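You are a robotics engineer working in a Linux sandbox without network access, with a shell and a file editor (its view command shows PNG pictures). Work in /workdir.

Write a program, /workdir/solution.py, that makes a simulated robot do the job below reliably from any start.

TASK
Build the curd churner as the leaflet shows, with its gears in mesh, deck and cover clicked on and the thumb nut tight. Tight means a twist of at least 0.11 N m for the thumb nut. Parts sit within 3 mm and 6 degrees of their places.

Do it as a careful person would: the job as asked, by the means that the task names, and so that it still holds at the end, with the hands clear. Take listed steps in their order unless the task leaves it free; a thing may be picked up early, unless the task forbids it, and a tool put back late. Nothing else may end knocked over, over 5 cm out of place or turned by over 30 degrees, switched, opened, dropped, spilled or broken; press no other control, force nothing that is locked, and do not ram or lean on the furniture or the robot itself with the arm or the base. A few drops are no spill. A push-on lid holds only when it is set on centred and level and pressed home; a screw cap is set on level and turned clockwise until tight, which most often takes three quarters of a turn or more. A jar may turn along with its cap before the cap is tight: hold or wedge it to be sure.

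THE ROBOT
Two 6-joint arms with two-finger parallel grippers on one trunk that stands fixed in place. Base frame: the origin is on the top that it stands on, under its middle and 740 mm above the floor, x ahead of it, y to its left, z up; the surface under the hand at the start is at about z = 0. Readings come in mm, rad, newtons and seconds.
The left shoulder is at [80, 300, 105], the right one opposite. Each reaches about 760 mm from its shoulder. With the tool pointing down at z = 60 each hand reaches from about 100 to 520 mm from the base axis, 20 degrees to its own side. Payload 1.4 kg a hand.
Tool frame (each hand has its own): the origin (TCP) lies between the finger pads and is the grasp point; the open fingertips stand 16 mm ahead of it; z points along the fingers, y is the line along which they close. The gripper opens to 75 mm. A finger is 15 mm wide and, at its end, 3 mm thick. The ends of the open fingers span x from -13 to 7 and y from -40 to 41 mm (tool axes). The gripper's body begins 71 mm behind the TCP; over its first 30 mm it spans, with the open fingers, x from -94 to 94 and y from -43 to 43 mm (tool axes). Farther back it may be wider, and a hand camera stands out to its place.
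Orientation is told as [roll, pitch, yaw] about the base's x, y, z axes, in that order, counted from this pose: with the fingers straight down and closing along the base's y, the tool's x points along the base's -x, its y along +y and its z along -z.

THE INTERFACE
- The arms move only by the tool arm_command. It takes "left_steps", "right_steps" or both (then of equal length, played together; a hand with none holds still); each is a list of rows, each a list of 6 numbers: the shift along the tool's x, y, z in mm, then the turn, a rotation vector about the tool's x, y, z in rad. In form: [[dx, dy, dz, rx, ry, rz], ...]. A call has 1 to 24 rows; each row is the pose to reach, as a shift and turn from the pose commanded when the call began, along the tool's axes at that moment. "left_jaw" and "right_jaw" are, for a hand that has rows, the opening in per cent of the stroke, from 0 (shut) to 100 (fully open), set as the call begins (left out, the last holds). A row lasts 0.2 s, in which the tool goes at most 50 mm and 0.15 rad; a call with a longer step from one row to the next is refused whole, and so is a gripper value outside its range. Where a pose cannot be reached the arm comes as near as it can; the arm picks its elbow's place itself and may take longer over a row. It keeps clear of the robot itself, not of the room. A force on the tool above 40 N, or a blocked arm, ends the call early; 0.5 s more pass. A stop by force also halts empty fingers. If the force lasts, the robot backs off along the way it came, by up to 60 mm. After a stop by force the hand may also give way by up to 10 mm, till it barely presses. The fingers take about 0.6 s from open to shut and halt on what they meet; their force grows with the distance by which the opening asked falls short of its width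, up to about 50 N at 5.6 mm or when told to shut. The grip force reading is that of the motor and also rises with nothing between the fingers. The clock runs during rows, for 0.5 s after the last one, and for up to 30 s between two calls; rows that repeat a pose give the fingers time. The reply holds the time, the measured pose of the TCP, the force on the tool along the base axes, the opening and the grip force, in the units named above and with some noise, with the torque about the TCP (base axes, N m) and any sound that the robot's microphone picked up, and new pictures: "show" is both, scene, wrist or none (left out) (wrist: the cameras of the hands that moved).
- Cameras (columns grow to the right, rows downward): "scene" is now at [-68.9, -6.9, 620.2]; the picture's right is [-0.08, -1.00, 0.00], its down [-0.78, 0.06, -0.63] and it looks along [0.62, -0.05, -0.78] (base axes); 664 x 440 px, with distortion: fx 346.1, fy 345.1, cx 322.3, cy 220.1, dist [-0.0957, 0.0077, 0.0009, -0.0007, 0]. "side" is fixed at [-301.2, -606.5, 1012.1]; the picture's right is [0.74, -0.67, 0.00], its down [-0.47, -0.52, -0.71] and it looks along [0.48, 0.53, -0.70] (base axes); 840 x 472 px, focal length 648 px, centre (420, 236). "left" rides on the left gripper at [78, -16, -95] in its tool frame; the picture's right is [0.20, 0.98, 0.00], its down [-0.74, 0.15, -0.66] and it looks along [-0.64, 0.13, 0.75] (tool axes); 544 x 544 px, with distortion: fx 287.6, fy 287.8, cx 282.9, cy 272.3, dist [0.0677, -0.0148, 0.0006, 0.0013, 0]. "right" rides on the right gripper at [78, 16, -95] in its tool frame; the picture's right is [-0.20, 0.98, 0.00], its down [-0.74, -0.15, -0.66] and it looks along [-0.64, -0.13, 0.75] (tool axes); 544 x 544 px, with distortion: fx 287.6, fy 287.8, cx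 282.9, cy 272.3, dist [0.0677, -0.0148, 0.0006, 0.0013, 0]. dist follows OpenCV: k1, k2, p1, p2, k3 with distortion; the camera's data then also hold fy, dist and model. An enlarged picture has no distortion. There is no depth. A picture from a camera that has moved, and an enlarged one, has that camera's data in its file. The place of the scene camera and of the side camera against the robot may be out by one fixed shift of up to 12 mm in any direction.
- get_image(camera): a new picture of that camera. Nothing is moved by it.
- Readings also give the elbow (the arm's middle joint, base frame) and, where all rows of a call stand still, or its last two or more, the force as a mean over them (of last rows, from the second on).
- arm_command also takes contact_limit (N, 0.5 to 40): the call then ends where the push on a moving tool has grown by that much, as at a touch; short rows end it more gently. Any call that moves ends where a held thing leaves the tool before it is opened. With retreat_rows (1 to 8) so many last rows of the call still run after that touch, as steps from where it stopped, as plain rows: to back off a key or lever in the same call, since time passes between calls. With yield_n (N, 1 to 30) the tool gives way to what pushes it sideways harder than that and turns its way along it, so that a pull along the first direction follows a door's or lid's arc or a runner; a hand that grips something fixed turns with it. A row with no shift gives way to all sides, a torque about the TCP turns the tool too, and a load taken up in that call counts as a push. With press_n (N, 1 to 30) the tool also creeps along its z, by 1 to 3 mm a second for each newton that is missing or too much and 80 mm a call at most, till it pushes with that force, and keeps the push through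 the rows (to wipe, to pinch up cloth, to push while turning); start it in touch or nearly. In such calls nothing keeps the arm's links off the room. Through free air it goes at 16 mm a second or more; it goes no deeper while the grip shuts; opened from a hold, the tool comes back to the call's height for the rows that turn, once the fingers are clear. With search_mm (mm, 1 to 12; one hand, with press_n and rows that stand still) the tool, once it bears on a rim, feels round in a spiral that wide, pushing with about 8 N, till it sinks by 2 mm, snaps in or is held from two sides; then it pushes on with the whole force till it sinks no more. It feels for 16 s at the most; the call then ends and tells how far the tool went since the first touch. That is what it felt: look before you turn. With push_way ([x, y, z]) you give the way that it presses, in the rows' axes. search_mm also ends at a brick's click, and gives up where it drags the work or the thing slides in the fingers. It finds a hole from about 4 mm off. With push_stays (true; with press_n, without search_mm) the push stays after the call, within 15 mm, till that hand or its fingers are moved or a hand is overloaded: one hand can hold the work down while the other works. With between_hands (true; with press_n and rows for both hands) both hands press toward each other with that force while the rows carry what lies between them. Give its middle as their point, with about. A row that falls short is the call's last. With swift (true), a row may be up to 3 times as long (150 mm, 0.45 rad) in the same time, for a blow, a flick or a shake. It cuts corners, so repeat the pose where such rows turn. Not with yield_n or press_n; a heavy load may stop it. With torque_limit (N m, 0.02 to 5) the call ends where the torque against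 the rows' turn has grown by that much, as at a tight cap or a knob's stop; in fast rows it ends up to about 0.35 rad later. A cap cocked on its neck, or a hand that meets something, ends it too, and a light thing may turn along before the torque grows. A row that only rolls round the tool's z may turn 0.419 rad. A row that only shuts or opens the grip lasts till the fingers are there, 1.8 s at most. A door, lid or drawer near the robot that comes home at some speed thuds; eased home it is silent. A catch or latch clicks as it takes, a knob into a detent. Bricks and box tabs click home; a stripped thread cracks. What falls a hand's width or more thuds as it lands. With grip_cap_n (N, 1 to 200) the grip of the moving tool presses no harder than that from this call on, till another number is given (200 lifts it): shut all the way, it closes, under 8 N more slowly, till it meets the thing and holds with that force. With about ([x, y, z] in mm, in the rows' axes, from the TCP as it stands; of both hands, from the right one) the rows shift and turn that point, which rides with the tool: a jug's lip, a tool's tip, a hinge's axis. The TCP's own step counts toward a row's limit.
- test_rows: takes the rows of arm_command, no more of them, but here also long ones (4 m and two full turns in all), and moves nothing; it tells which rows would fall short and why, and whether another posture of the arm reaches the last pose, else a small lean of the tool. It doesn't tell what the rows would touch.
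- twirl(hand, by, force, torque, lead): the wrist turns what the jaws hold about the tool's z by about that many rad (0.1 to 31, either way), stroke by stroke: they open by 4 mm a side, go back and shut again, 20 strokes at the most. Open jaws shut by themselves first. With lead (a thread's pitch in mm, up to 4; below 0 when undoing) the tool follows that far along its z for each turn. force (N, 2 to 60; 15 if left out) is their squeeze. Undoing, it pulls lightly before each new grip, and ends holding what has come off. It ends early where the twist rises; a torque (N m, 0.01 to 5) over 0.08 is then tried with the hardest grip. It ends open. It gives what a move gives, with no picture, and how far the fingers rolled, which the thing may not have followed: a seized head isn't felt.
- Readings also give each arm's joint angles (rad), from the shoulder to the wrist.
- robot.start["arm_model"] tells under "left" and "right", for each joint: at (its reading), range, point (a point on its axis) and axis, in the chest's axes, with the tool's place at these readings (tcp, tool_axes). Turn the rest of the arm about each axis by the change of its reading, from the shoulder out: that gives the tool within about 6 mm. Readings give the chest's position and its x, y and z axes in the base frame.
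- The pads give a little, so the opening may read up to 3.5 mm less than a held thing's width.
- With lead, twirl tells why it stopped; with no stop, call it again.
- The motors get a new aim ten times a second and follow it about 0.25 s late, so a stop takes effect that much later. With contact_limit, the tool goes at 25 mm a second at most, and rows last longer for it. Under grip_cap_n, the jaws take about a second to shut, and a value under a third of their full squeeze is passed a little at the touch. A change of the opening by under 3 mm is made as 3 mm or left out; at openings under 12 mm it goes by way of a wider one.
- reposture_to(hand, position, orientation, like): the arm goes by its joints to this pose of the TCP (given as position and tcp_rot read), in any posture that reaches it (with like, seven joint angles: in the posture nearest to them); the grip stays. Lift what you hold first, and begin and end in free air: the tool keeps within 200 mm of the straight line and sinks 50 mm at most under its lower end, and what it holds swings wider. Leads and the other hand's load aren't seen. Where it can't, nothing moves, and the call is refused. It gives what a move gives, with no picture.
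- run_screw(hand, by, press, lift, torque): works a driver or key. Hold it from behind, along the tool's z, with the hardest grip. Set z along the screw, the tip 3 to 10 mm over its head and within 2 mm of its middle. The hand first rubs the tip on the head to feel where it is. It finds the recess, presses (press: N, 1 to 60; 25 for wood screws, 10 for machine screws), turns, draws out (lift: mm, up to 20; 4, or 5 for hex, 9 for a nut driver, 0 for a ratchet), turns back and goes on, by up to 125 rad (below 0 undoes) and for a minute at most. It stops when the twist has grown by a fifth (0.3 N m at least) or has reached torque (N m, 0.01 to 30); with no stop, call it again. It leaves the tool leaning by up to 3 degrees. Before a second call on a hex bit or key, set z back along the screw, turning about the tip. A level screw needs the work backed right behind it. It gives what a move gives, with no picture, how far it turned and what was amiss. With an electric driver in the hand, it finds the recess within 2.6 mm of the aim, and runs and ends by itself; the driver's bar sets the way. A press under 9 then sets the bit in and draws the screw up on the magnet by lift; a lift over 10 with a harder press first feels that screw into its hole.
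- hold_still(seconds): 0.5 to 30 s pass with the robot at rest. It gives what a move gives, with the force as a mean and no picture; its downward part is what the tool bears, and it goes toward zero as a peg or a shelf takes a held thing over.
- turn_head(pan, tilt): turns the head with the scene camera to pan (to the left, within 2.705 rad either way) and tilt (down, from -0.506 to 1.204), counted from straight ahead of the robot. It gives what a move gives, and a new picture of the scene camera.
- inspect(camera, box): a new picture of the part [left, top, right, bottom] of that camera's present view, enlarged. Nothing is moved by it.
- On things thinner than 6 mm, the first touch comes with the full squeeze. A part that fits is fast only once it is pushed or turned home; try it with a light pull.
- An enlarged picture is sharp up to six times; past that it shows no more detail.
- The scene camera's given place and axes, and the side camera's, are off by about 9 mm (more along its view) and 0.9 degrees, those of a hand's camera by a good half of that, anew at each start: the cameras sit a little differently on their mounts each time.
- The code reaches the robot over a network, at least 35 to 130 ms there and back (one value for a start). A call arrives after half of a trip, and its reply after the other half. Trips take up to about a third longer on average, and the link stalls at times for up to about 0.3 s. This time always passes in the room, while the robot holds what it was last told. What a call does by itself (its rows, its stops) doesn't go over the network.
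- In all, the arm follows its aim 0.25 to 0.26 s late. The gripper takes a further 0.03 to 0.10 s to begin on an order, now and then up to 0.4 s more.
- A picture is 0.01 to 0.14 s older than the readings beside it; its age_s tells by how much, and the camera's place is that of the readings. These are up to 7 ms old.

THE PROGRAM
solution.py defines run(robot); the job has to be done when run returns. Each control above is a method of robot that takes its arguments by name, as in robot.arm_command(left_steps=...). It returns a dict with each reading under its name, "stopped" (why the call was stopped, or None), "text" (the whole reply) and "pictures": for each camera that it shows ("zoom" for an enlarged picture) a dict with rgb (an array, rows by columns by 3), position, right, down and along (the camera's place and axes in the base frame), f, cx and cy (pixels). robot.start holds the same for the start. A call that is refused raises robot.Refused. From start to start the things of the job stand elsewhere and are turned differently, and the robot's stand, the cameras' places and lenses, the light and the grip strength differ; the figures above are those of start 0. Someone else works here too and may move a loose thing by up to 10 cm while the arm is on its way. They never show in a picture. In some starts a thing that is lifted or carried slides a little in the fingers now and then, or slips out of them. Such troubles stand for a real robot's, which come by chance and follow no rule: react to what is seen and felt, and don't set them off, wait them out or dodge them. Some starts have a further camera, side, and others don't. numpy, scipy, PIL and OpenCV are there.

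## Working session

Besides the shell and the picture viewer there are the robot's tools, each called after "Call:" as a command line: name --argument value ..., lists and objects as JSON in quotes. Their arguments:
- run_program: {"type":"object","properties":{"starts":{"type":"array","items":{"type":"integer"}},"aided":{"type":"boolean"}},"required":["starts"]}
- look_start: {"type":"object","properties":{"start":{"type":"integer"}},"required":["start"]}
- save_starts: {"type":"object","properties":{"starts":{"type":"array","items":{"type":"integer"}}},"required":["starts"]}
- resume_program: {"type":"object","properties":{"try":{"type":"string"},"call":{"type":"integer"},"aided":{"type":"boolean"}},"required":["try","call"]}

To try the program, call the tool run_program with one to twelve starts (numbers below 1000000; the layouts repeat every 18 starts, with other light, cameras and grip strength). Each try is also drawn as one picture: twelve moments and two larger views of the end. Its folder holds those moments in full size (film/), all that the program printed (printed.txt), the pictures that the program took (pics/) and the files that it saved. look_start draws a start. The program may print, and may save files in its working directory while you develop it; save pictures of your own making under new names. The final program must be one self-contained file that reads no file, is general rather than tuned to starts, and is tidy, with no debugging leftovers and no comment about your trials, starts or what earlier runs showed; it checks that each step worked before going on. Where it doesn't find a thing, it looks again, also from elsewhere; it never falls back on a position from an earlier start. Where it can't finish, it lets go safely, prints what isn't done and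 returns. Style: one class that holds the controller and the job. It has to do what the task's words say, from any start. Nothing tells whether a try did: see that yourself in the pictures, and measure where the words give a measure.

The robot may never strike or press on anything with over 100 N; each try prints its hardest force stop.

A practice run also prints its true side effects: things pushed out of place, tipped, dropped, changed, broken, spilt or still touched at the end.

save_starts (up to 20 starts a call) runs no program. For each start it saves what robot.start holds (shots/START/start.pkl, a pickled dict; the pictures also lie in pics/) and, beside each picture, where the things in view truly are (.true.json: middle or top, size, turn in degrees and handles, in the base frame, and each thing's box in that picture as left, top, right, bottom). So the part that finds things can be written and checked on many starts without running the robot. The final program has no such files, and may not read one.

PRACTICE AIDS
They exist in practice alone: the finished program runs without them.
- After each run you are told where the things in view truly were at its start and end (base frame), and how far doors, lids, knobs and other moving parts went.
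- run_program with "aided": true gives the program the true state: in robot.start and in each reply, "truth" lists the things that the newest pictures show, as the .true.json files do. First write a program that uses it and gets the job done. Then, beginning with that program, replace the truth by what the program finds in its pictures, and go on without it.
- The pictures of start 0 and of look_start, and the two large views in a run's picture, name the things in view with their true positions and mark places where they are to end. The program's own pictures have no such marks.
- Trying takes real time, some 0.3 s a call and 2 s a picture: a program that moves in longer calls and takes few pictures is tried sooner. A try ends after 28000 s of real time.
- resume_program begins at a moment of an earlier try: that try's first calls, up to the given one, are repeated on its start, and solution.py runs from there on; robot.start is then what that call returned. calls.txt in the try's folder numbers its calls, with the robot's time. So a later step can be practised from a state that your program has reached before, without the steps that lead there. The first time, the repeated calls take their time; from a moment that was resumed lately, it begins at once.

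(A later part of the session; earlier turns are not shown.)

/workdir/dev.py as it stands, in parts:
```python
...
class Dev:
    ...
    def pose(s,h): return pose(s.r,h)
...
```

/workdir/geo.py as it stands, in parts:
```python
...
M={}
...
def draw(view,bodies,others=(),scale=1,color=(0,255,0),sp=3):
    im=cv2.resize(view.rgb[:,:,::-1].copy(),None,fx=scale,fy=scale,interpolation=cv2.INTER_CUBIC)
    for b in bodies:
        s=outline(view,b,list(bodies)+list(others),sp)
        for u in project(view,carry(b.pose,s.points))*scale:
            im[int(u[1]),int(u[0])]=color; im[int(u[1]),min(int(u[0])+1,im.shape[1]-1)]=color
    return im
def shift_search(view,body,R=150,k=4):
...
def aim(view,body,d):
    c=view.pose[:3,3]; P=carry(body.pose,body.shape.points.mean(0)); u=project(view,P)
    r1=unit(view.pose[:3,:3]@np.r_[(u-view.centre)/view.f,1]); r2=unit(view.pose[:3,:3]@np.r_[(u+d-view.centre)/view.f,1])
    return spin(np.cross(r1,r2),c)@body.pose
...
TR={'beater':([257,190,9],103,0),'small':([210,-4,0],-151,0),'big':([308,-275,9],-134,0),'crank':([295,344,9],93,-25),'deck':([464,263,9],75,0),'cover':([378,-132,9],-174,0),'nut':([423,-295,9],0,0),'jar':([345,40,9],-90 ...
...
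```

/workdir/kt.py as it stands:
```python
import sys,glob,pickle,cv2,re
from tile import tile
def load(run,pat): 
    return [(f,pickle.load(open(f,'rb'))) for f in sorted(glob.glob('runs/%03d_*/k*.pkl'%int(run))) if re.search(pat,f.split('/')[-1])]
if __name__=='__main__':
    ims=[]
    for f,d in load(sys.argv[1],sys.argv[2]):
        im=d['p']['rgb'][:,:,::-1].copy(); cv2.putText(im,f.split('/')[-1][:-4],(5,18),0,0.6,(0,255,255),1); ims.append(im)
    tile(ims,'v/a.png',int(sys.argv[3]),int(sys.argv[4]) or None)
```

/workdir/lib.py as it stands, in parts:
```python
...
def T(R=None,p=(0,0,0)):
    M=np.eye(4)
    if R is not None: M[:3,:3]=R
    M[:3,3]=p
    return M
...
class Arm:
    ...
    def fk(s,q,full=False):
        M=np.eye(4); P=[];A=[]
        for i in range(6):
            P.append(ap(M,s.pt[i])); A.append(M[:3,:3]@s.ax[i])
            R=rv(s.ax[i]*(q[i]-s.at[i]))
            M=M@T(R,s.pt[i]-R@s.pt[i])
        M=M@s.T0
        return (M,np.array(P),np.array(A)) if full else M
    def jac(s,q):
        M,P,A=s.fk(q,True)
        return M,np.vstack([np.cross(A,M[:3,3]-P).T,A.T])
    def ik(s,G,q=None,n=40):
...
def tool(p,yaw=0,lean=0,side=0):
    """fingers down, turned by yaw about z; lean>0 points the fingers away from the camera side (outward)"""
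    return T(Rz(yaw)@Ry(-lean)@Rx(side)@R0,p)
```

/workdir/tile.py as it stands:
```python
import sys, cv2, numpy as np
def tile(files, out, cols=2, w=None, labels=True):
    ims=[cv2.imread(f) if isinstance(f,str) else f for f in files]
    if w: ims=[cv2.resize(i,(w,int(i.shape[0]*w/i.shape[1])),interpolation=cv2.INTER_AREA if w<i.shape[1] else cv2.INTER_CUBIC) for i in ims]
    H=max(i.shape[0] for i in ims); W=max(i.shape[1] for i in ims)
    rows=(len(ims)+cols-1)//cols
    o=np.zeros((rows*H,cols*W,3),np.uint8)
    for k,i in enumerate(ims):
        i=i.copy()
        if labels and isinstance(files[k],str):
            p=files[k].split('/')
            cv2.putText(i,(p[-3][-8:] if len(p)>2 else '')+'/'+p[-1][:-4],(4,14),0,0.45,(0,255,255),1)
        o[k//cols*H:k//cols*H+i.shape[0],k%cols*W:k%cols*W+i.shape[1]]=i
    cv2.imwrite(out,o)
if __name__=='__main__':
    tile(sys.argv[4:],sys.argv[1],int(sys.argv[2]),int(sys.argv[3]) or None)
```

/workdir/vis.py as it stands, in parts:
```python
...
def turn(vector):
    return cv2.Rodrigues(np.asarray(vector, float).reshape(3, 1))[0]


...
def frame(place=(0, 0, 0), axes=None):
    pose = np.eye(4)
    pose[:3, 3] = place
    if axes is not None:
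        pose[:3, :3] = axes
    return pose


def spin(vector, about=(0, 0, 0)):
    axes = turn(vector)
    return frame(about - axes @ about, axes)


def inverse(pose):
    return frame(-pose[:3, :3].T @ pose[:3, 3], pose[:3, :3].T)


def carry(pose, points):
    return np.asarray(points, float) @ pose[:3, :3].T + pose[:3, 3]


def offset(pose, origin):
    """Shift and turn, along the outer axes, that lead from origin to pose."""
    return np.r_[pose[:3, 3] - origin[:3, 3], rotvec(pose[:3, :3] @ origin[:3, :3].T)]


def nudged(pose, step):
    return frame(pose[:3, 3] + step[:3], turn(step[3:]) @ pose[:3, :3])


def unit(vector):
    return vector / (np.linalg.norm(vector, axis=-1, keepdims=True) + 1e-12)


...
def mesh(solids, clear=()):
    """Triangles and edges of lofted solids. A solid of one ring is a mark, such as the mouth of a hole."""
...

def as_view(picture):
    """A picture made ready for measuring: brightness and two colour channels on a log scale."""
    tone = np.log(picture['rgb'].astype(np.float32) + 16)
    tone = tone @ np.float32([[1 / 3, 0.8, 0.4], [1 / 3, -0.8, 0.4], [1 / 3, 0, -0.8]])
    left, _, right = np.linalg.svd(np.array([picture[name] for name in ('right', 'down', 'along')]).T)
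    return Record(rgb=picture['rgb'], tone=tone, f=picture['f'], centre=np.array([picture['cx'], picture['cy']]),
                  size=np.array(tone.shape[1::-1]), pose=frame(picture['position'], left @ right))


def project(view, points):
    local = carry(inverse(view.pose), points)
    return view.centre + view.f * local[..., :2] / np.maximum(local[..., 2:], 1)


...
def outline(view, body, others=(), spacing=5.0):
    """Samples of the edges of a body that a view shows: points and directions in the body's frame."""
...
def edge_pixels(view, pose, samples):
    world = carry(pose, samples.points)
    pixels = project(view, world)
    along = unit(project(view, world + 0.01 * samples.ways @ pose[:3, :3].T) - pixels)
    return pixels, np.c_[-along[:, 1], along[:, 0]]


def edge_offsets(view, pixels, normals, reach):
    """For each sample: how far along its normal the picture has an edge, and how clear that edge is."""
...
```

View /workdir/v/a.png

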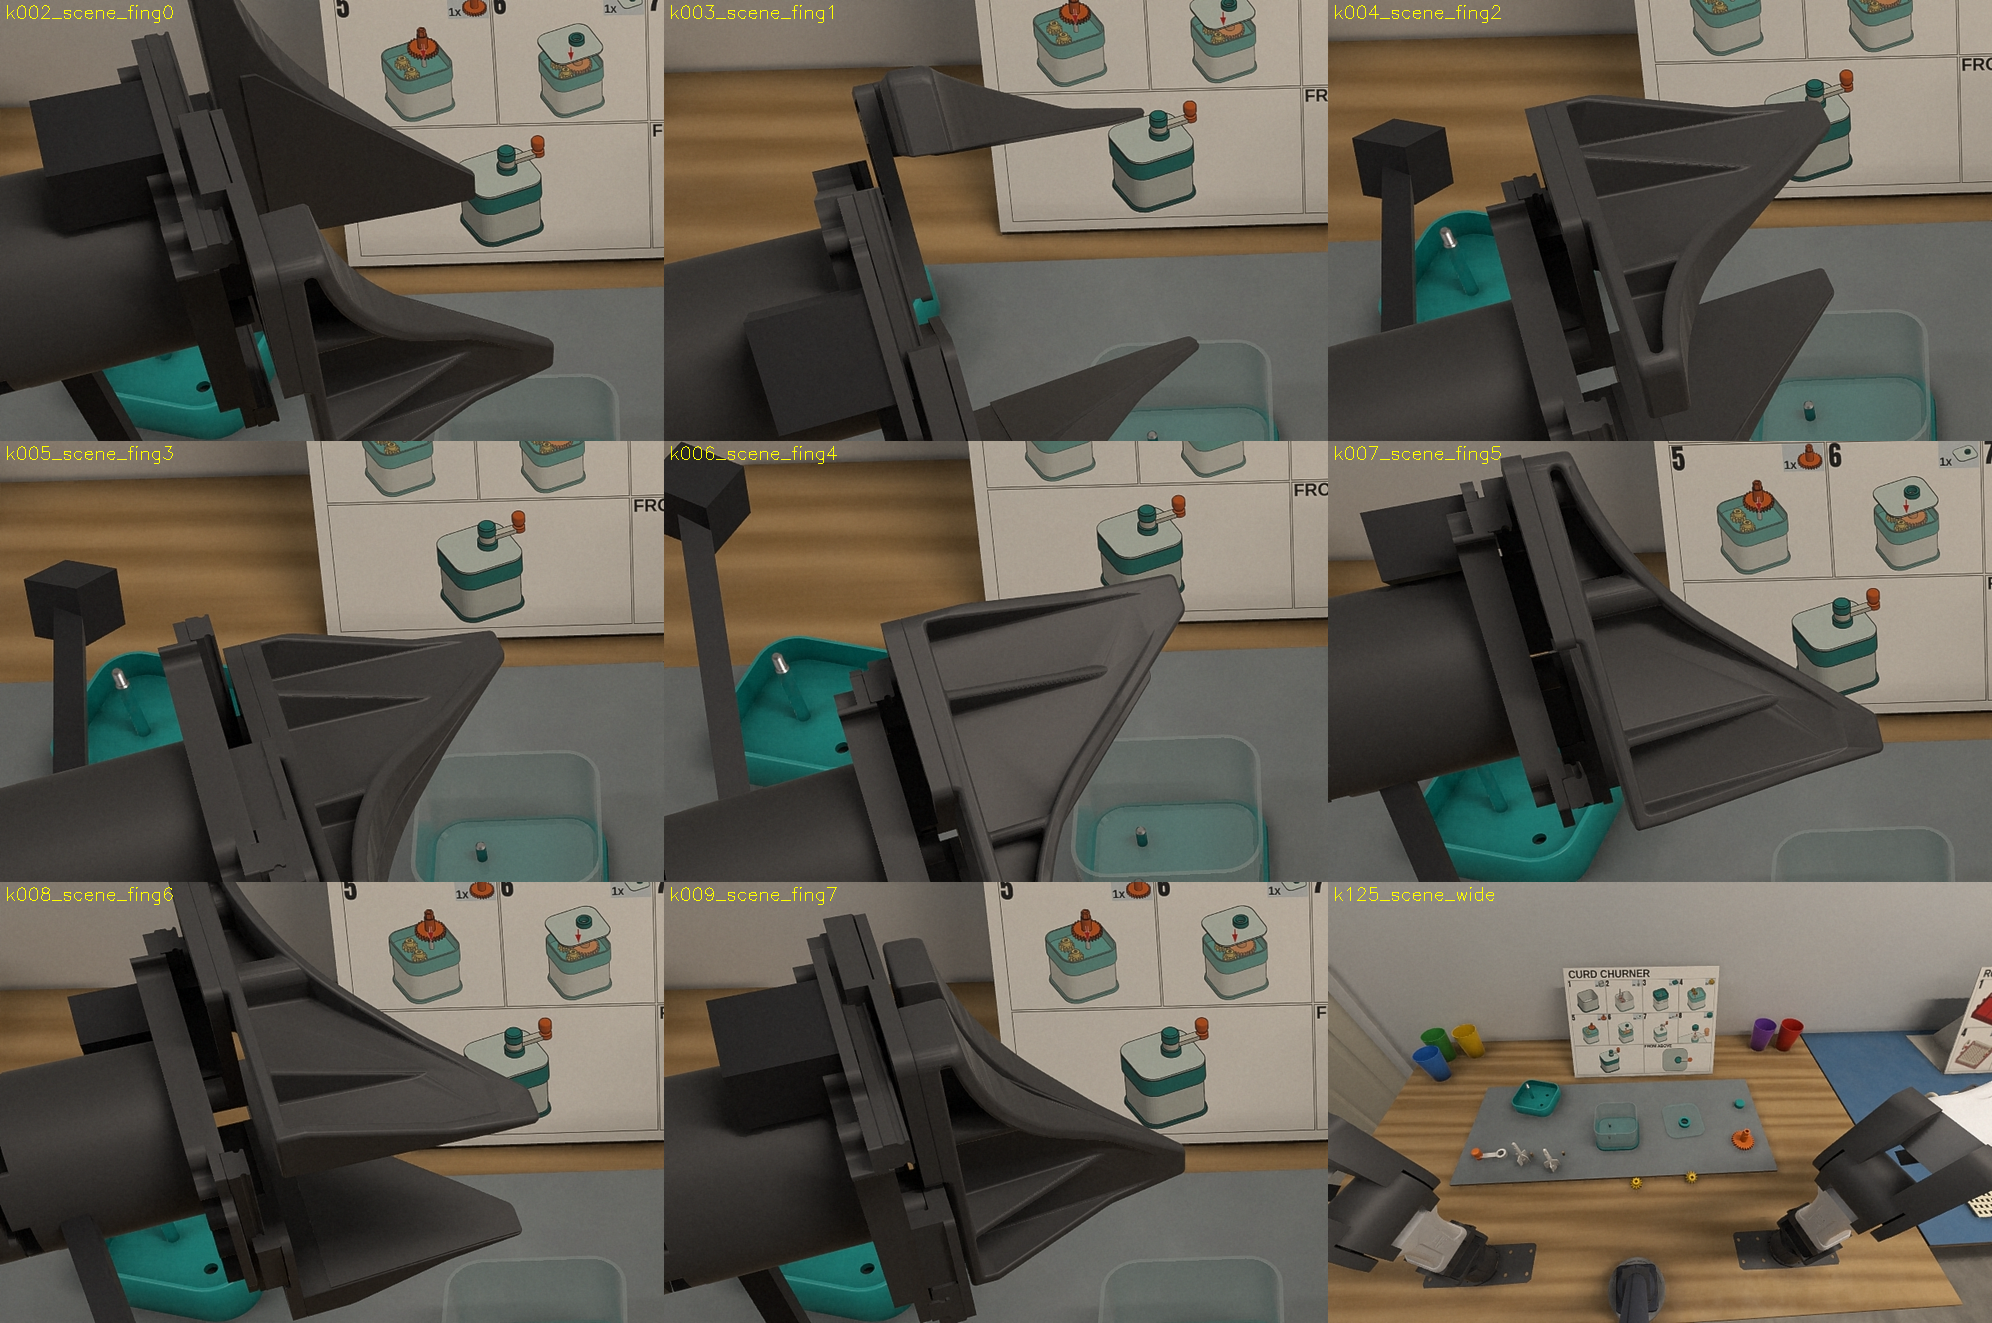

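```bash
cd /workdir; python3 - <<'EOF'
s=open('vis.py').read()
s+='''

def spread(shift, angle):
    """Information matrix for a pose known to so many mm and degrees (one number, or one for each axis)."""
    return np.diag(np.r_[np.ones(3) * shift, np.ones(3) * np.radians(angle)] ** -2.0)


def settle(views, bodies, reaches, blinds=(), spacing=5.0):
    """Fit the poses of the bodies and cameras that have a prior to the edges in the views.

    Views of one camera share a rig. Returns the information matrix of each fitted pose."""
    rigs = list({id(view.rig): view.rig for view in views}.values())
    loose = [thing for thing in rigs + list(bodies) if thing.info is not None]
    slot = {id(thing): slice(6 * index, 6 * index + 6) for index, thing in enumerate(loose)}
    samples = {}
    for turn_, reach in enumerate(reaches):
        rows = []
        for view in views:
            for body in bodies:
                if turn_ % 3 == 0:
                    samples[id(view), id(body)] = outline(view, body, [*bodies, *blinds], spacing)
                found = samples[id(view), id(body)]
                if len(found.points):
                    rows.append(edge_rows(view, body, found, reach, slot))
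        matrix, pull = np.zeros((6 * len(loose),) * 2), np.zeros(6 * len(loose))
        for thing in loose:
            matrix[slot[id(thing)], slot[id(thing)]] = thing.info
            pull[slot[id(thing)]] = -thing.info @ offset(thing.pose, thing.guess)
        step, total = np.zeros(len(pull)), matrix
        if rows:
            slopes, gaps, weights, scales = (np.concatenate(column) for column in zip(*rows))
            for width in (1.2, 0.8, 0.6):
                weighted = slopes.T * (weights * spacing / 20 / (1 + ((gaps - slopes @ step) / (width * scales)) ** 2) ** 2)
                total = matrix + weighted @ slopes
                step = np.linalg.solve(total, pull + weighted @ gaps)
        for thing in loose:
            thing.pose = nudged(thing.pose, step[slot[id(thing)]])
    doubt = np.linalg.inv(total)
    for thing in loose:
        thing.doubt = doubt[slot[id(thing)], slot[id(thing)]]


def edge_rows(view, body, samples, reach, slot):
    """Least-squares rows, in mm, that draw the samples of a body onto the edges of a view."""
    camera = view.rig.pose
    world = carry(body.pose, samples.points)
    local = carry(inverse(camera), world)
    grain = local[:, 2] / view.f
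    pixels, normals = edge_pixels(view, body.pose, samples)
    span = max(1.3, min(reach / np.median(grain), 25))
    gaps, clear = edge_offsets(view, pixels, normals, span)
    push = np.c_[normals, -(normals * local[:, :2]).sum(1) / local[:, 2]] @ camera[:3, :3].T
    slopes = np.zeros((len(gaps), 6 * len(slot)))
    for thing, sign in ((body, 1), (view.rig, -1)):
        if id(thing) in slot:
            slopes[:, slot[id(thing)]] += sign * np.c_[push, np.cross(world - thing.pose[:3, 3], push)]
    return slopes, gaps * grain, clear / ((0.5 * grain) ** 2 + 0.15 ** 2), span * grain


def agreement(view, body, others=(), spacing=4.0):
    """The share of a body's visible edges that the picture bears out, and how many samples there were."""
    samples = outline(view, body, others, spacing)
    if not len(samples.points):
        return 0.0, 0
    grain = np.linalg.norm(body.pose[:3, 3] - view.rig.pose[:3, 3]) / view.f
    span = max(1.2, 0.3 / grain)
    gaps, clear = edge_offsets(view, *edge_pixels(view, body.pose, samples), 1.5 * span)
    return float(np.mean(clear * np.exp(-0.5 * (gaps / (0.7 * span)) ** 2))), len(gaps)
'''
s=s.replace("def as_view(picture):","def as_view(picture, rig=None):")
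s=s.replace("""    return Record(rgb=picture['rgb'], tone=tone, f=picture['f'], centre=np.array([picture['cx'], picture['cy']]),
                  size=np.array(tone.shape[1::-1]), pose=frame(picture['position'], left @ right))""","""    read = frame(picture['position'], left @ right)
    return Record(rgb=picture['rgb'], tone=tone, f=picture['f'], centre=np.array([picture['cx'], picture['cy']]),
                  size=np.array(tone.shape[1::-1]), read=read, rig=rig or Record(pose=read, guess=read, info=None))""")
s=s.replace("view.pose","view.rig.pose")
open('vis.py','w').write(s)
s=open('geo.py').read().replace("view.pose","view.rig.pose").replace("v.pose","v.rig.pose")
s+='''
import pickle
def shape(n): return M[n][2](pickle.load(open('/workdir/v/%s.pkl'%n,'rb'))[0])
def box(a,b,z0,z1): return [np.array([[a,b,z],[-a,b,z],[-a,-b,z],[a,-b,z]],float) for z in (z0,z1)]
BOARD=mesh([box(380,150,-9,0)])
def body(sh,pose,info=None): return Record(shape=sh,pose=pose.copy(),guess=pose.copy(),info=info)
def align(view,bodies,R=80,rolls=(-.07,-.035,0,.035,.07)):
    allb=Record(shape=merge(bodies),pose=np.eye(4)); P=view.rig.pose.copy(); best=None
    for a in rolls:
        view.rig.pose=P@spin(Z*a); d,s=shift_search(view,allb,R,4)
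        if best is None or s>best[0]:
            c=view.size/2; r1=unit(np.r_[(c-view.centre)/view.f,1]); r2=unit(np.r_[(c+d-view.centre)/view.f,1])
            best=(s,view.rig.pose@spin(np.cross(r2,r1)))
    view.rig.pose=best[1]; return best[0]
def merge(bodies):
    n=np.cumsum([0]+[len(b.shape.points) for b in bodies]); m=np.cumsum([0]+[len(b.shape.faces) for b in bodies]); C=np.concatenate
    return Record(points=C([carry(b.pose,b.shape.points) for b in bodies]),faces=C([b.shape.faces+k for b,k in zip(bodies,n)]),normals=C([b.shape.normals@b.pose[:3,:3].T for b in bodies]),
      opaque=C([b.shape.opaque for b in bodies]),edges=C([b.shape.edges+[k,k,j,j] for b,k,j in zip(bodies,n,m)]),sharp=C([b.shape.sharp for b in bodies]))
np.set_printoptions(precision=2,suppress=True,linewidth=170)
'''
open('geo.py','w').write(s)
EOF
cat > c1.py <<'EOF'
from geo import *
def P(c,yaw,dx=0): return frame(c,turn(Z*np.radians(yaw)))@frame([dx,0,0])
inf=spread([.5,.5,.1],[.1,.1,.5])
B=[body(BOARD,P([375,40,9],-90))]+[body(shape(n),P(*TR[n]),inf) for n in ('jar','deck','big','cover','nut','crank','beater','small')]+[body(shape('beater'),P([276,260,9],71),inf)]
names='board jar deck big cover nut crank beater small beater2'.split()
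V=[]
for cam in('scene','side'):
    L=load(6,cam+'_obj'); vs=[as_view(d['p']) for f,d in L]; rig=vs[-1].rig; rig.info=spread(10,1)
    for v in vs: v.rig=rig
    align(vs[-1],B,40,(-.015,0,.015))
    for b in B[1:]: b.info=None
    settle(vs[-2:] if cam=='scene' else vs[-1:],B,(6,6,4,4,3,3,2,2,1)); settle(vs,B,(2,1.5,1,1,.5,.5))
    print(cam,offset(rig.pose,rig.guess)*[1,1,1,57,57,57]); V+=vs
for b in B[1:]: b.info=inf
settle(V,B,(1,1,.7,.5,.5,.3))
for v in (V[0],V[-1]): print(offset(v.rig.pose,v.rig.guess)*[1,1,1,57,57,57])
for n,b in zip(names,B): print(n,offset(b.pose,b.guess)*[1,1,1,57,57,57])
pickle.dump([b.pose for b in B],open('v/B0.pkl','wb'))
tile([draw(v,B) for v in (V[0],V[1],V[9],V[10],V[13],V[15])],'v/a.png',3,600)
EOF
time python3 c1.py
```

```text
scene [-2.4  -5.11 17.42 -0.46 -0.44  1.39]
side [ 3.33  2.46  3.59 -0.34 -0.36 -0.14]
[-1.84 -4.11 18.23 -0.5  -0.37  1.34]
[ 4.36  2.78  6.63 -0.38 -0.24 -0.17]
board [0. 0. 0. 0. 0. 0.]
jar [-0.34 -0.13  0.11  0.03  0.2  -0.06]
deck [ 0.27  0.17 -0.1  -0.16  0.35 -0.21]
big [ 0.51 -0.48  0.04 -0.02 -0.01 -0.32]
cover [-0.32  0.11 -0.03 -0.04 -0.01 -0.12]
nut [ 0.83 -0.65  0.03  0.01  0.01 -0.01]
crank [ 0.2   0.57  0.02 -0.03 -0.05  0.15]
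beater [ 0.52  0.5   0.03  0.03 -0.04 -0.2 ]
small [-0.01  0.4  -0.03 -0.01 -0.    0.29]
beater2 [ 0.52  0.64  0.06  0.06 -0.04 -0.11]
real	0m3.633s
user	0m6.093s
sys	0m0.236s
```

View /workdir/v/a.png

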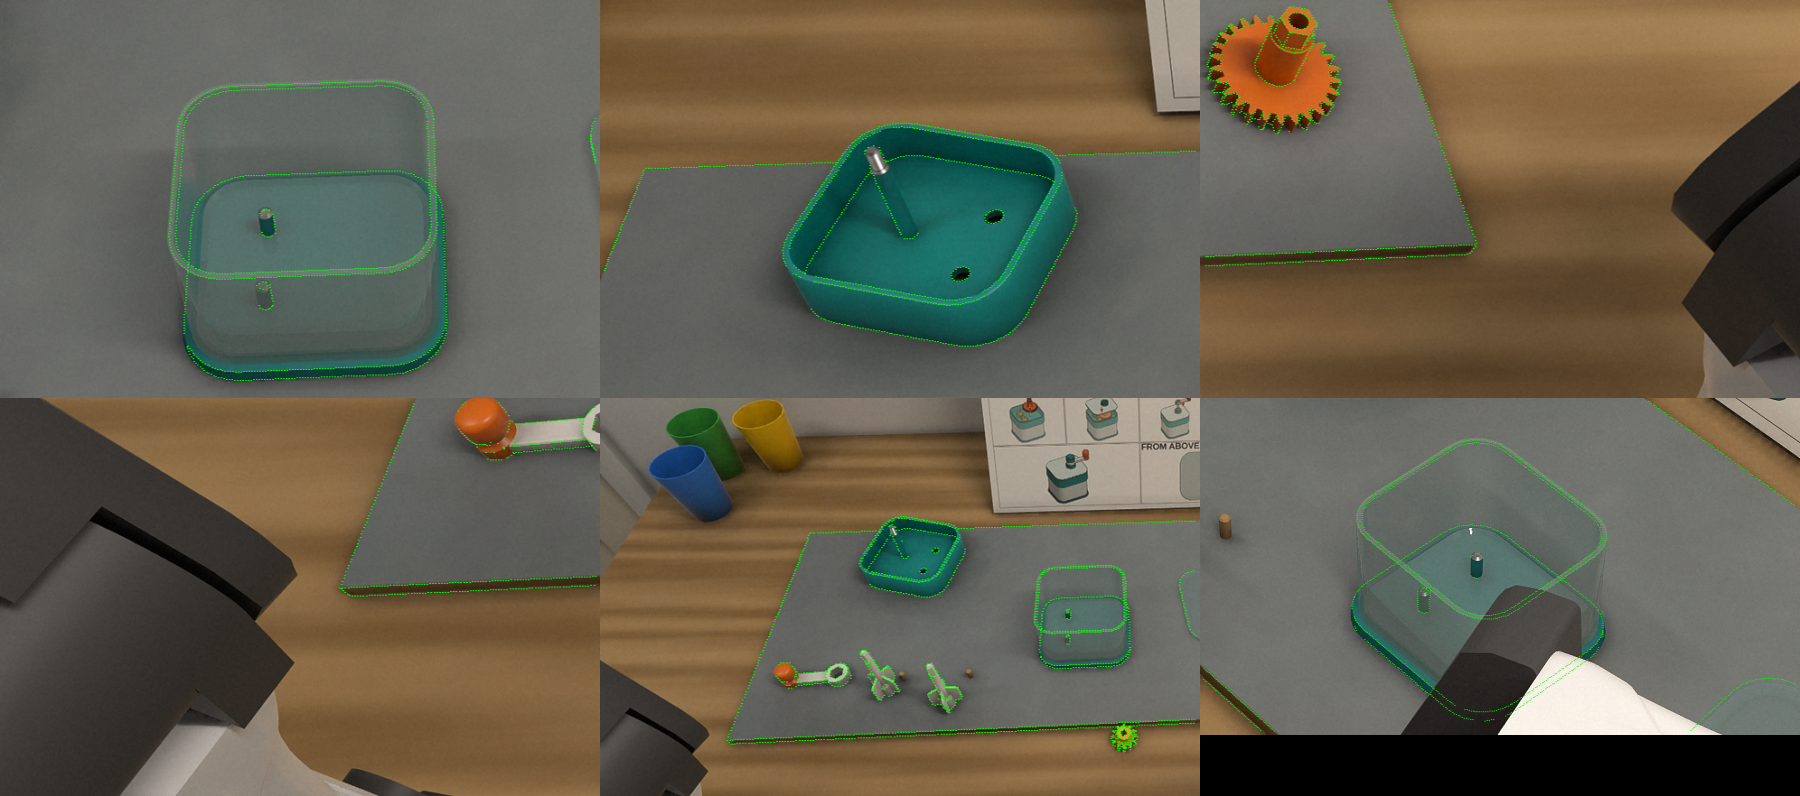

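```bash
cd /workdir; cat > c2.py <<'EOF'
from geo import *
PS=pickle.load(open('v/B0.pkl','rb'))
B=[body(s,p) for s,p in zip([BOARD]+[shape(n) for n in ('jar','deck','big','cover','nut','crank','beater','small','beater')],PS)]
out=[]; ims=[]
for h in('left','right'):
    for f,d in load(6,h+'_(cal|small)'):
        v=as_view(d['p']); v.rig.info=spread(15,5)
        align(v,B,80,np.arange(-3,4)*.03); settle([v],B,(8,8,6,6,4,4,3,2,2,1,1,.7,.5))
        a=[agreement(v,b,B) for b in B]; a=sum(x*n for x,n in a)/sum(n for x,n in a)
        out.append(dict(h=h,tag=d['tag'],r=d['r'],true=v.rig.pose,read=v.read,a=a,doubt=v.rig.doubt))
    print(h,np.array([o['a'] for o in out if o['h']==h]))
pickle.dump(out,open('v/cal6.pkl','wb'))
EOF
time python3 c2.py
cat > c3.py <<'EOF'
from geo import *
import lib
from scipy.optimize import least_squares
out=pickle.load(open('v/cal6.pkl','rb')); st=pickle.load(open('shots/0/start.pkl','rb'))
for h in('left','right'):
    A=lib.Arm(st,h); O=[o for o in out if o['h']==h and o['a']>.42]; print(h,len(O))
    Q=[np.array(o['r'][h+'_joint angles'])[lib.J] for o in O]
    E=np.array([offset(o['true'],o['read'])*[1,1,1,57.3,57.3,57.3] for o in O]); print('raw mean',E.mean(0),'sd',E.std(0))
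    print('fk vs read',np.array([offset(A.fk(q),lib.pose(o['r'],h))*[1,1,1,57,57,57] for q,o in zip(Q,O)]).std(0))
    def grav(q):
        Mx,P,Ax=A.fk(q,True); ms=[(1.2,1,(P[1]+P[2])/2),(1.0,2,(P[2]+P[3])/2),(.4,3,P[4]),(.4,4,P[5]),(.7,5,carry(Mx,[-40,0,-90]))]
        return np.array([sum(Ax[j]@np.cross(c-P[j],[0,0,-9.81*m]) for m,k,c in ms if k>=j)/1000 for j in range(6)])
    G=[grav(q) for q in Q]
    for mode in (0,1,2,3):
        def res(x,raw=False):
            R=[]
            for o,q,g in zip(O,Q,G):
                dq=x[:6]+(mode>=1)*x[12:18]*g+(mode>=2)*x[18:24]*(q-A.at)
                Mx=A.fk(q+dq)@inverse(A.fk(q))@o['read']@frame(x[6:9],turn(x[9:12]))
                if mode>=3: Mx=frame(x[24:27],turn(x[27:30]))@Mx
                R.append(offset(o['true'],Mx)*[1,1,1,150,150,150])
            if raw: return np.array(R)
            return np.r_[np.ravel(R),x/np.r_[[.05]*6,[5]*3,[.01]*3,[.02]*6,[.02]*6,[3]*3,[.01]*3]*.5]
        x=least_squares(res,np.zeros(30),loss='soft_l1').x; R=res(x,True)*[1,1,1,.38,.38,.38]
        print(mode,'sd',R.std(0),'dq',x[:6]*57.3,'mount',x[6:9],x[9:12]*57.3); 
        if mode: print('    flex',x[12:18]*57.3,'gain',x[18:24]*100,x[24:27],x[27:]*57.3)
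        if mode==1: R1=R
    print(np.array([r for r,o in zip(R1,O) if o['tag']=='small']).T)
    # joint-space residuals
    D=[]
    for o,q,r in zip(O,Q,R1):
        Mx,P,Ax=A.fk(q,True); Jc=np.vstack([np.cross(Ax,o['true'][:3,3]-P).T,Ax.T*57.3]); D.append(np.linalg.solve(Jc,r)*57.3)
    print('joint sd',np.std(D,0))
EOF
python3 c3.py
```

```text
left [0.71 0.63 0.7  0.68 0.67 0.53 0.62 0.68 0.6  0.68 0.69 0.66 0.57 0.77 0.73 0.73 0.46 0.56 0.66 0.62 0.68 0.62 0.73 0.62 0.78 0.66 0.71 0.64 0.78 0.78 0.76 0.71 0.7
 0.71 0.75 0.75 0.74 0.74 0.76 0.76 0.77 0.76 0.77 0.77 0.77 0.76]
right [0.57 0.67 0.63 0.74 0.53 0.56 0.67 0.61 0.59 0.64 0.63 0.59 0.6  0.63 0.68 0.56 0.61 0.55 0.68 0.5  0.75 0.59 0.6  0.84 0.38 0.65 0.56 0.71 0.72 0.71 0.71 0.72 0.71
 0.71 0.71 0.71 0.71 0.72 0.71 0.72 0.72 0.72 0.72 0.71 0.71 0.71]
left 46
raw mean [-7.59  4.15  1.55  0.57 -1.5  -4.41] sd [4.38 3.09 2.41 0.7  1.07 0.36]
fk vs read [0.24 0.26 0.24 0.06 0.06 0.05]
0 sd [0.85 2.5  2.54 0.38 0.28 0.23] dq [ 0.39 -1.16  1.03 -1.38 -0.57 -4.22] mount [-1.37 -1.04 -7.32] [0.09 0.31 0.41]
1 sd [0.77 2.51 2.21 0.35 0.29 0.22] dq [ 0.41 -1.78  0.51 -0.88 -0.56 -4.17] mount [-1.2  -2.38 -5.79] [-0.17  0.25  0.39]
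    flex [-0.    0.11  0.02  0.16  1.69  0.39] gain [0. 0. 0. 0. 0. 0.] [0. 0. 0.] [0. 0. 0.]
2 sd [0.87 2.35 2.22 0.36 0.3  0.26] dq [ 0.34 -2.11  0.31 -0.9  -0.57 -4.18] mount [-1.3  -2.51 -5.46] [-0.2   0.25  0.4 ]
    flex [0.   0.15 0.04 0.67 1.04 0.38] gain [ 0.37 -0.42  0.11  1.71 -0.62  0.1 ] [0. 0. 0.] [0. 0. 0.]
3 sd [0.64 0.72 2.02 0.17 0.25 0.19] dq [ 0.19  2.83 -2.04 -2.01 -0.91 -4.58] mount [-0.43  0.18 -5.27] [0.36 0.02 0.35]
    flex [ 0.   -0.2   0.49  0.17  0.81  0.14] gain [-0.62  3.22  0.37  1.3  -0.2  -0.01] [-2.55 -2.32  0.25] [ 0.08 -1.43  0.38]
[[-0.59 -0.44 -0.2   0.05 -0.2  -0.14 -0.42 -0.18 -0.28 -0.14 -0.58 -0.37 -0.53 -0.31 -0.6  -0.5  -0.61 -0.41]
 [ 0.89  1.42  1.33  0.58  0.26  0.75  1.31  2.4   1.82  1.4   0.83  0.49  0.45  0.54  0.72  0.67  0.65  1.09]
 [ 1.33  1.35  1.23 -0.43 -0.36  0.11  1.05  1.18  1.02  0.53  0.97  0.88  1.29  1.49  1.42  1.43  1.46  1.31]
 [-0.34 -0.33 -0.3  -0.14 -0.14 -0.16 -0.3  -0.32 -0.27 -0.26 -0.31 -0.32 -0.35 -0.33 -0.35 -0.34 -0.34 -0.35]
 [ 0.07  0.1   0.1  -0.04 -0.07 -0.03  0.06  0.05  0.07  0.01  0.06  0.06  0.05  0.06  0.06  0.1   0.08  0.07]
 [-0.23 -0.13 -0.11  0.16  0.13  0.09 -0.2   0.01  0.1   0.14 -0.11 -0.15 -0.17 -0.16 -0.15 -0.16 -0.16 -0.14]]
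joint sd [0.43 0.59 0.88 0.73 0.52 0.47]
right 45
raw mean [ 0.97  0.35  3.92  2.24 -0.2   0.14] sd [1.57 2.21 2.03 0.36 0.54 0.28]
fk vs read [0.25 0.22 0.28 0.06 0.07 0.06]
0 sd [0.62 0.91 1.39 0.21 0.15 0.13] dq [-0.64 -0.79  0.45 -0.46 -2.28 -0.29] mount [0.8  3.84 1.4 ] [-0.41 -0.   -0.14]
1 sd [0.79 0.89 0.93 0.15 0.21 0.13] dq [-0.66 -1.63  1.   -0.51 -2.31 -0.33] mount [0.82 3.23 2.15] [-0.42 -0.02 -0.12]
    flex [ 0.    0.13 -0.13  0.48  0.54  0.22] gain [0. 0. 0. 0. 0. 0.] [0. 0. 0.] [0. 0. 0.]
2 sd [0.41 0.8  0.82 0.16 0.23 0.19] dq [-0.91 -2.42  0.58 -0.43 -2.31 -0.37] mount [1.05 3.33 2.34] [-0.35 -0.03 -0.13]
    flex [-0.    0.18  0.04 -0.76  0.67  0.09] gain [ 0.79 -1.68 -1.64 -3.66  0.5   0.13] [0. 0. 0.] [0. 0. 0.]
3 sd [0.41 0.6  0.48 0.07 0.12 0.12] dq [-0.37  0.94 -0.94 -0.65 -2.75 -0.43] mount [1.24 3.18 2.71] [-0.36 -0.08 -0.09]
    flex [ 0.   -0.02  0.14 -0.2   0.43  0.23] gain [-0.77  0.29 -0.47 -1.61 -0.31  0.09] [-0.62 -2.63  0.14] [ 0.01 -0.95 -0.23]
[[-0.02  0.07  0.26  0.68  0.38 -0.03  0.67  0.18  0.3  -0.01  0.6   0.64  0.61  0.63  0.7   0.37  0.37  0.52]
 [-0.12 -0.13 -0.13 -0.9  -0.58 -0.2  -0.84 -0.14  0.12 -0.24 -0.75 -0.96 -0.83 -0.89 -0.72 -1.16 -1.05 -0.64]
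 [ 0.49  0.39  0.52  0.62  0.71  0.35  0.54  0.62  0.65  0.76  0.78  0.6   0.69  0.7   0.66  0.65  0.56  0.6 ]
 [ 0.11  0.11  0.1   0.13  0.13  0.1   0.14  0.14  0.1   0.17  0.13  0.13  0.15  0.15  0.14  0.12  0.12  0.14]
 [ 0.04  0.05  0.08  0.1   0.07  0.08  0.09  0.08  0.08  0.09  0.09  0.08  0.07  0.09  0.08  0.06  0.06  0.08]
 [ 0.15  0.14  0.08 -0.06 -0.    0.06 -0.11  0.05  0.14  0.15 -0.06 -0.1  -0.08 -0.08 -0.09 -0.1  -0.1  -0.05]]
joint sd [0.26 0.29 0.42 0.34 0.26 0.24]
real	0m33.387s
user	0m56.377s
sys	0m1.223s
```

```bash
cd /workdir; cat > c3.py <<'EOF'
from geo import *
import lib
from scipy.optimize import least_squares
out=pickle.load(open('v/cal6.pkl','rb')); st=pickle.load(open('shots/0/start.pkl','rb'))
for h in('left','right'):
    A=lib.Arm(st,h); O=[o for o in out if o['h']==h and o['a']>.42]; O=O[:-16]; print(h,len(O))
    Q=[np.array(o['r'][h+'_joint angles'])[lib.J] for o in O]
    def grav(q):
        Mx,P,Ax=A.fk(q,True); ms=[(1.2,1,(P[1]+P[2])/2),(1.0,2,(P[2]+P[3])/2),(.4,3,P[4]),(.4,4,P[5]),(.7,5,carry(Mx,[-40,0,-90]))]
        return np.array([sum(Ax[j]@np.cross(c-P[j],[0,0,-9.81*m]) for m,k,c in ms if k>=j)/1000 for j in range(6)])
    def cols(q,o,qp):
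        Mx,P,Ax=A.fk(q,True); c=o['read'][:3,3]; Jc=np.vstack([np.cross(Ax,c-P).T,Ax.T]); g=grav(q); R=o['read'][:3,:3]
        def rot(ax,p): return np.r_[np.cross(ax,c-p),ax]
        F={}
        F['off']=(Jc,.04); F['mt']=(np.vstack([R,0*R]),4); F['mr']=(np.vstack([0*R,R]),.008)
        F['bt']=(np.eye(6)[:,:3],3); F['br']=(np.array([rot(a,P[0]) for a in (X,Y)]).T,.015)
        F['flex']=(Jc*g,np.array([.002,.002,.002,.01,.01,.01])); F['sign']=(Jc*np.tanh(g/.05),.003); F['dir']=(Jc*np.sign(q-qp),.002); F['gain']=(Jc*(q-A.at),.01)
        F['len']=(np.array([np.r_[unit(P[i+1]-P[i]),0,0,0] for i in range(5)]).T,2)
        F['bflex']=(np.array([rot(Ax[1],P[0])*g[1]]).T,.003)
        F['skew']=(np.array([rot(a,P[i]) for i in (1,2,3,4,5) for a in (np.cross(Ax[i],unit(P[i]-P[i-1])),unit(np.cross(Ax[i],np.cross(Ax[i],P[i]-P[i-1]))))]).T,.01)
        return F
    FS=[cols(q,o,qp) for q,o,qp in zip(Q,O,[Q[0]]+Q[:-1])]
    E=np.array([offset(o['true'],o['read']) for o in O]); w=1/np.array([.5,.5,.5,.002,.002,.002])
    for use in ('off mt mr','off mt mr bt br','off mt mr bt br dir','off mt mr bt br dir flex','off mt mr bt br dir flex sign','off mt mr bt br dir flex len','off mt mr bt br dir flex gain','off mt mr bt br dir flex skew','off mt mr bt br dir flex bflex'):
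        use=use.split(); Js=np.array([np.hstack([F[k][0]*F[k][1] for k in use]) for F in FS]); wt=np.ones(len(O))
        def fit(wt):
            Jw=(Js*w[:,None]*wt[:,None,None]).reshape(-1,Js.shape[2]); return np.linalg.solve(Jw.T@Jw+np.eye(Js.shape[2]),Jw.T@(E*w*wt[:,None]).ravel())
        for _ in range(6):
            x=fit(wt); r=E-Js@x; wt=1/np.sqrt(1+((r*w)**2).mean(1)/4)
        r=np.array([E[i]-Js[i]@fit(wt*(np.arange(len(O))!=i)) for i in range(len(O))])
        print(' '.join(use[3:]).ljust(24),'LOO mad',np.median(np.abs(r),0)*1.48*[1,1,1,57,57,57])
        if use[-1]=='flex':
            i=0; t=''
            for k in use: n=FS[0][k][0].shape[1]; t+=' %s %s'%(k,x[i:i+n]*FS[0][k][1]*(1 if k in('mt','bt','len') else 57.3)); i+=n
            print('     ',t); print('     ',np.round(np.linalg.norm(r[:,:3],axis=1),1))
EOF
python3 c3.py
```

```text
left 30
                         LOO mad [1.74 2.77 2.02 0.55 0.28 0.21]
bt br                    LOO mad [0.66 1.25 0.98 0.17 0.12 0.28]
bt br dir                LOO mad [0.51 1.11 0.85 0.12 0.12 0.13]
bt br dir flex           LOO mad [0.46 1.02 0.7  0.09 0.13 0.11]
       off [-0.14  0.37 -0.52 -1.59 -0.71 -4.49] mt [-0.26  0.62 -5.28] mr [0.25 0.12 0.38] bt [-5.4  -2.07 -1.12] br [ 0.02 -1.2 ] dir [-0.13 -0.01  0.01  0.01 -0.06 -0.08] flex [0.   0.05 0.14 0.08 0.79 0.03]
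      [ 1.2  1.   0.7  0.7  0.4  7.   1.1  0.8  0.6  1.5  1.4  1.3  0.4  3.2  2.2  1.5 10.2  0.3  0.7  1.6  1.6  1.1  1.1  2.   0.9  0.7  0.9  0.4  2.2  2.3]
bt br dir flex sign      LOO mad [0.46 1.01 0.72 0.09 0.12 0.11]
bt br dir flex len       LOO mad [0.61 1.08 0.72 0.09 0.11 0.1 ]
bt br dir flex gain      LOO mad [0.53 1.01 0.68 0.1  0.11 0.09]
bt br dir flex skew      LOO mad [0.49 0.96 0.69 0.08 0.12 0.12]
bt br dir flex bflex     LOO mad [0.51 1.03 0.69 0.09 0.12 0.11]
right 29
                         LOO mad [0.54 1.02 1.84 0.31 0.18 0.2 ]
bt br                    LOO mad [0.6  0.89 0.72 0.15 0.16 0.2 ]
bt br dir                LOO mad [0.47 0.67 0.55 0.14 0.17 0.08]
bt br dir flex           LOO mad [0.41 0.63 0.58 0.11 0.13 0.07]
       off [-0.84  0.29  0.15 -1.02 -2.66 -0.46] mt [1.12 3.14 2.4 ] mr [-0.36 -0.   -0.06] bt [-2.5  -2.19  1.54] br [-0.04 -0.84] dir [-0.15 -0.02 -0.02  0.01  0.    0.  ] flex [ 0.    0.03 -0.01  0.47  0.79  0.03]
      [0.8 0.7 1.2 1.3 0.5 1.1 0.4 0.9 0.5 0.6 0.6 1.6 0.2 0.4 1.  1.  1.1 1.6 0.3 1.3 0.9 0.4 0.9 1.1 0.6 2.  1.3 1.2 0.8]
bt br dir flex sign      LOO mad [0.37 0.64 0.66 0.08 0.14 0.07]
bt br dir flex len       LOO mad [0.4  0.49 0.6  0.13 0.12 0.06]
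bt br dir flex gain      LOO mad [0.37 0.63 0.55 0.11 0.14 0.1 ]
bt br dir flex skew      LOO mad [0.32 0.59 0.44 0.09 0.14 0.08]
bt br dir flex bflex     LOO mad [0.41 0.62 0.55 0.1  0.12 0.07]
```

```bash
cd /workdir
cat > f1.py <<'EOF'
from geo import *
import lib
st=pickle.load(open('shots/0/start.pkl','rb')); A=lib.Arm(st,'left')
def true_tool(r):
    q=np.array(r['left_joint angles'])[lib.J]+np.radians([-0.14,0.37,-0.52,-1.59,-0.71,-4.49])
    return frame([-5.4,-2.07,-1.12])@spin(Y*np.radians(-1.2),(60,300,64))@A.fk(q)
ims=[]
for k,y in ((5,37.5),(1,None),(4,0)):
    d=load(6,'fing%d'%k)[0][1]; v=as_view(d['p']); v.rig.pose=nudged(v.rig.pose,np.array([-1.84,-4.11,18.23,-0.5/57,-0.37/57,1.34/57])); G=true_tool(d['r'])
    im=cv2.resize(np.clip(v.rgb[:,:,::-1]*1.7,0,255).astype(np.uint8),None,fx=1.5,fy=1.5,interpolation=cv2.INTER_CUBIC)
    eye=carry(inverse(G),v.rig.pose[:3,3]); print(eye)
    for a in range(-100,61,10):
      for (p,q) in ((((a,-110),(a,20))),((-100,a),(60,a))):
        if k==1: W=[[0,p[0],p[1]],[0,q[0],q[1]]]
        else: yy=37.5*np.sign(eye[1]); W=[[p[0],yy,p[1]],[q[0],yy,q[1]]]
        u=(project(v,carry(G,W))*1.5).astype(int); cv2.line(im,tuple(u[0]),tuple(u[1]),(0,0,255) if a==0 else (0,255,255) if a%50==0 else (0,200,0),1)
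    ims.append(im)
tile(ims[:2],'v/a.png',2)
EOF
python3 f1.py
python3 - <<'EOF'
import re,pickle
from lib import *
np.set_printoptions(precision=2,suppress=True)
st=pickle.load(open('shots/0/start.pkl','rb')); A=Arm(st,'left')
q=A.ik(tool([330,220,170],yaw=-0.3,lean=0.25))[0]; Jc=A.jac(q)[1]
D=[];Tq=[]
for l in open('runs/003_start0/printed.txt'):
    if l.startswith('l t') and '170.' in l:
        g=re.findall(r'\[([^\]]*)\]',l); f=lambda s:np.array(s.replace(',',' ').split(),float)
        D.append(f(g[3])/1000); Tq.append(Jc.T@np.r_[f(g[4])/1000,f(g[5])])
D=np.array(D);Tq=np.array(Tq)
for j in range(6): c=np.polyfit(D[:,j],Tq[:,j],1); print(j,c,np.std(Tq[:,j]-np.polyval(c,D[:,j])).round(3))
EOF
```

```text
[ -49.8  -412.05  -71.54]
[-407.66   44.8   -67.76]
[-103.43  393.35  -67.48]
0 [15.44  0.05] 0.187
1 [-35.     0.05] 0.223
2 [105.28  -0.24] 0.593
3 [-65.33  -0.01] 0.476
4 [-6.57 -0.04] 0.117
5 [7.53 0.01] 0.057
```

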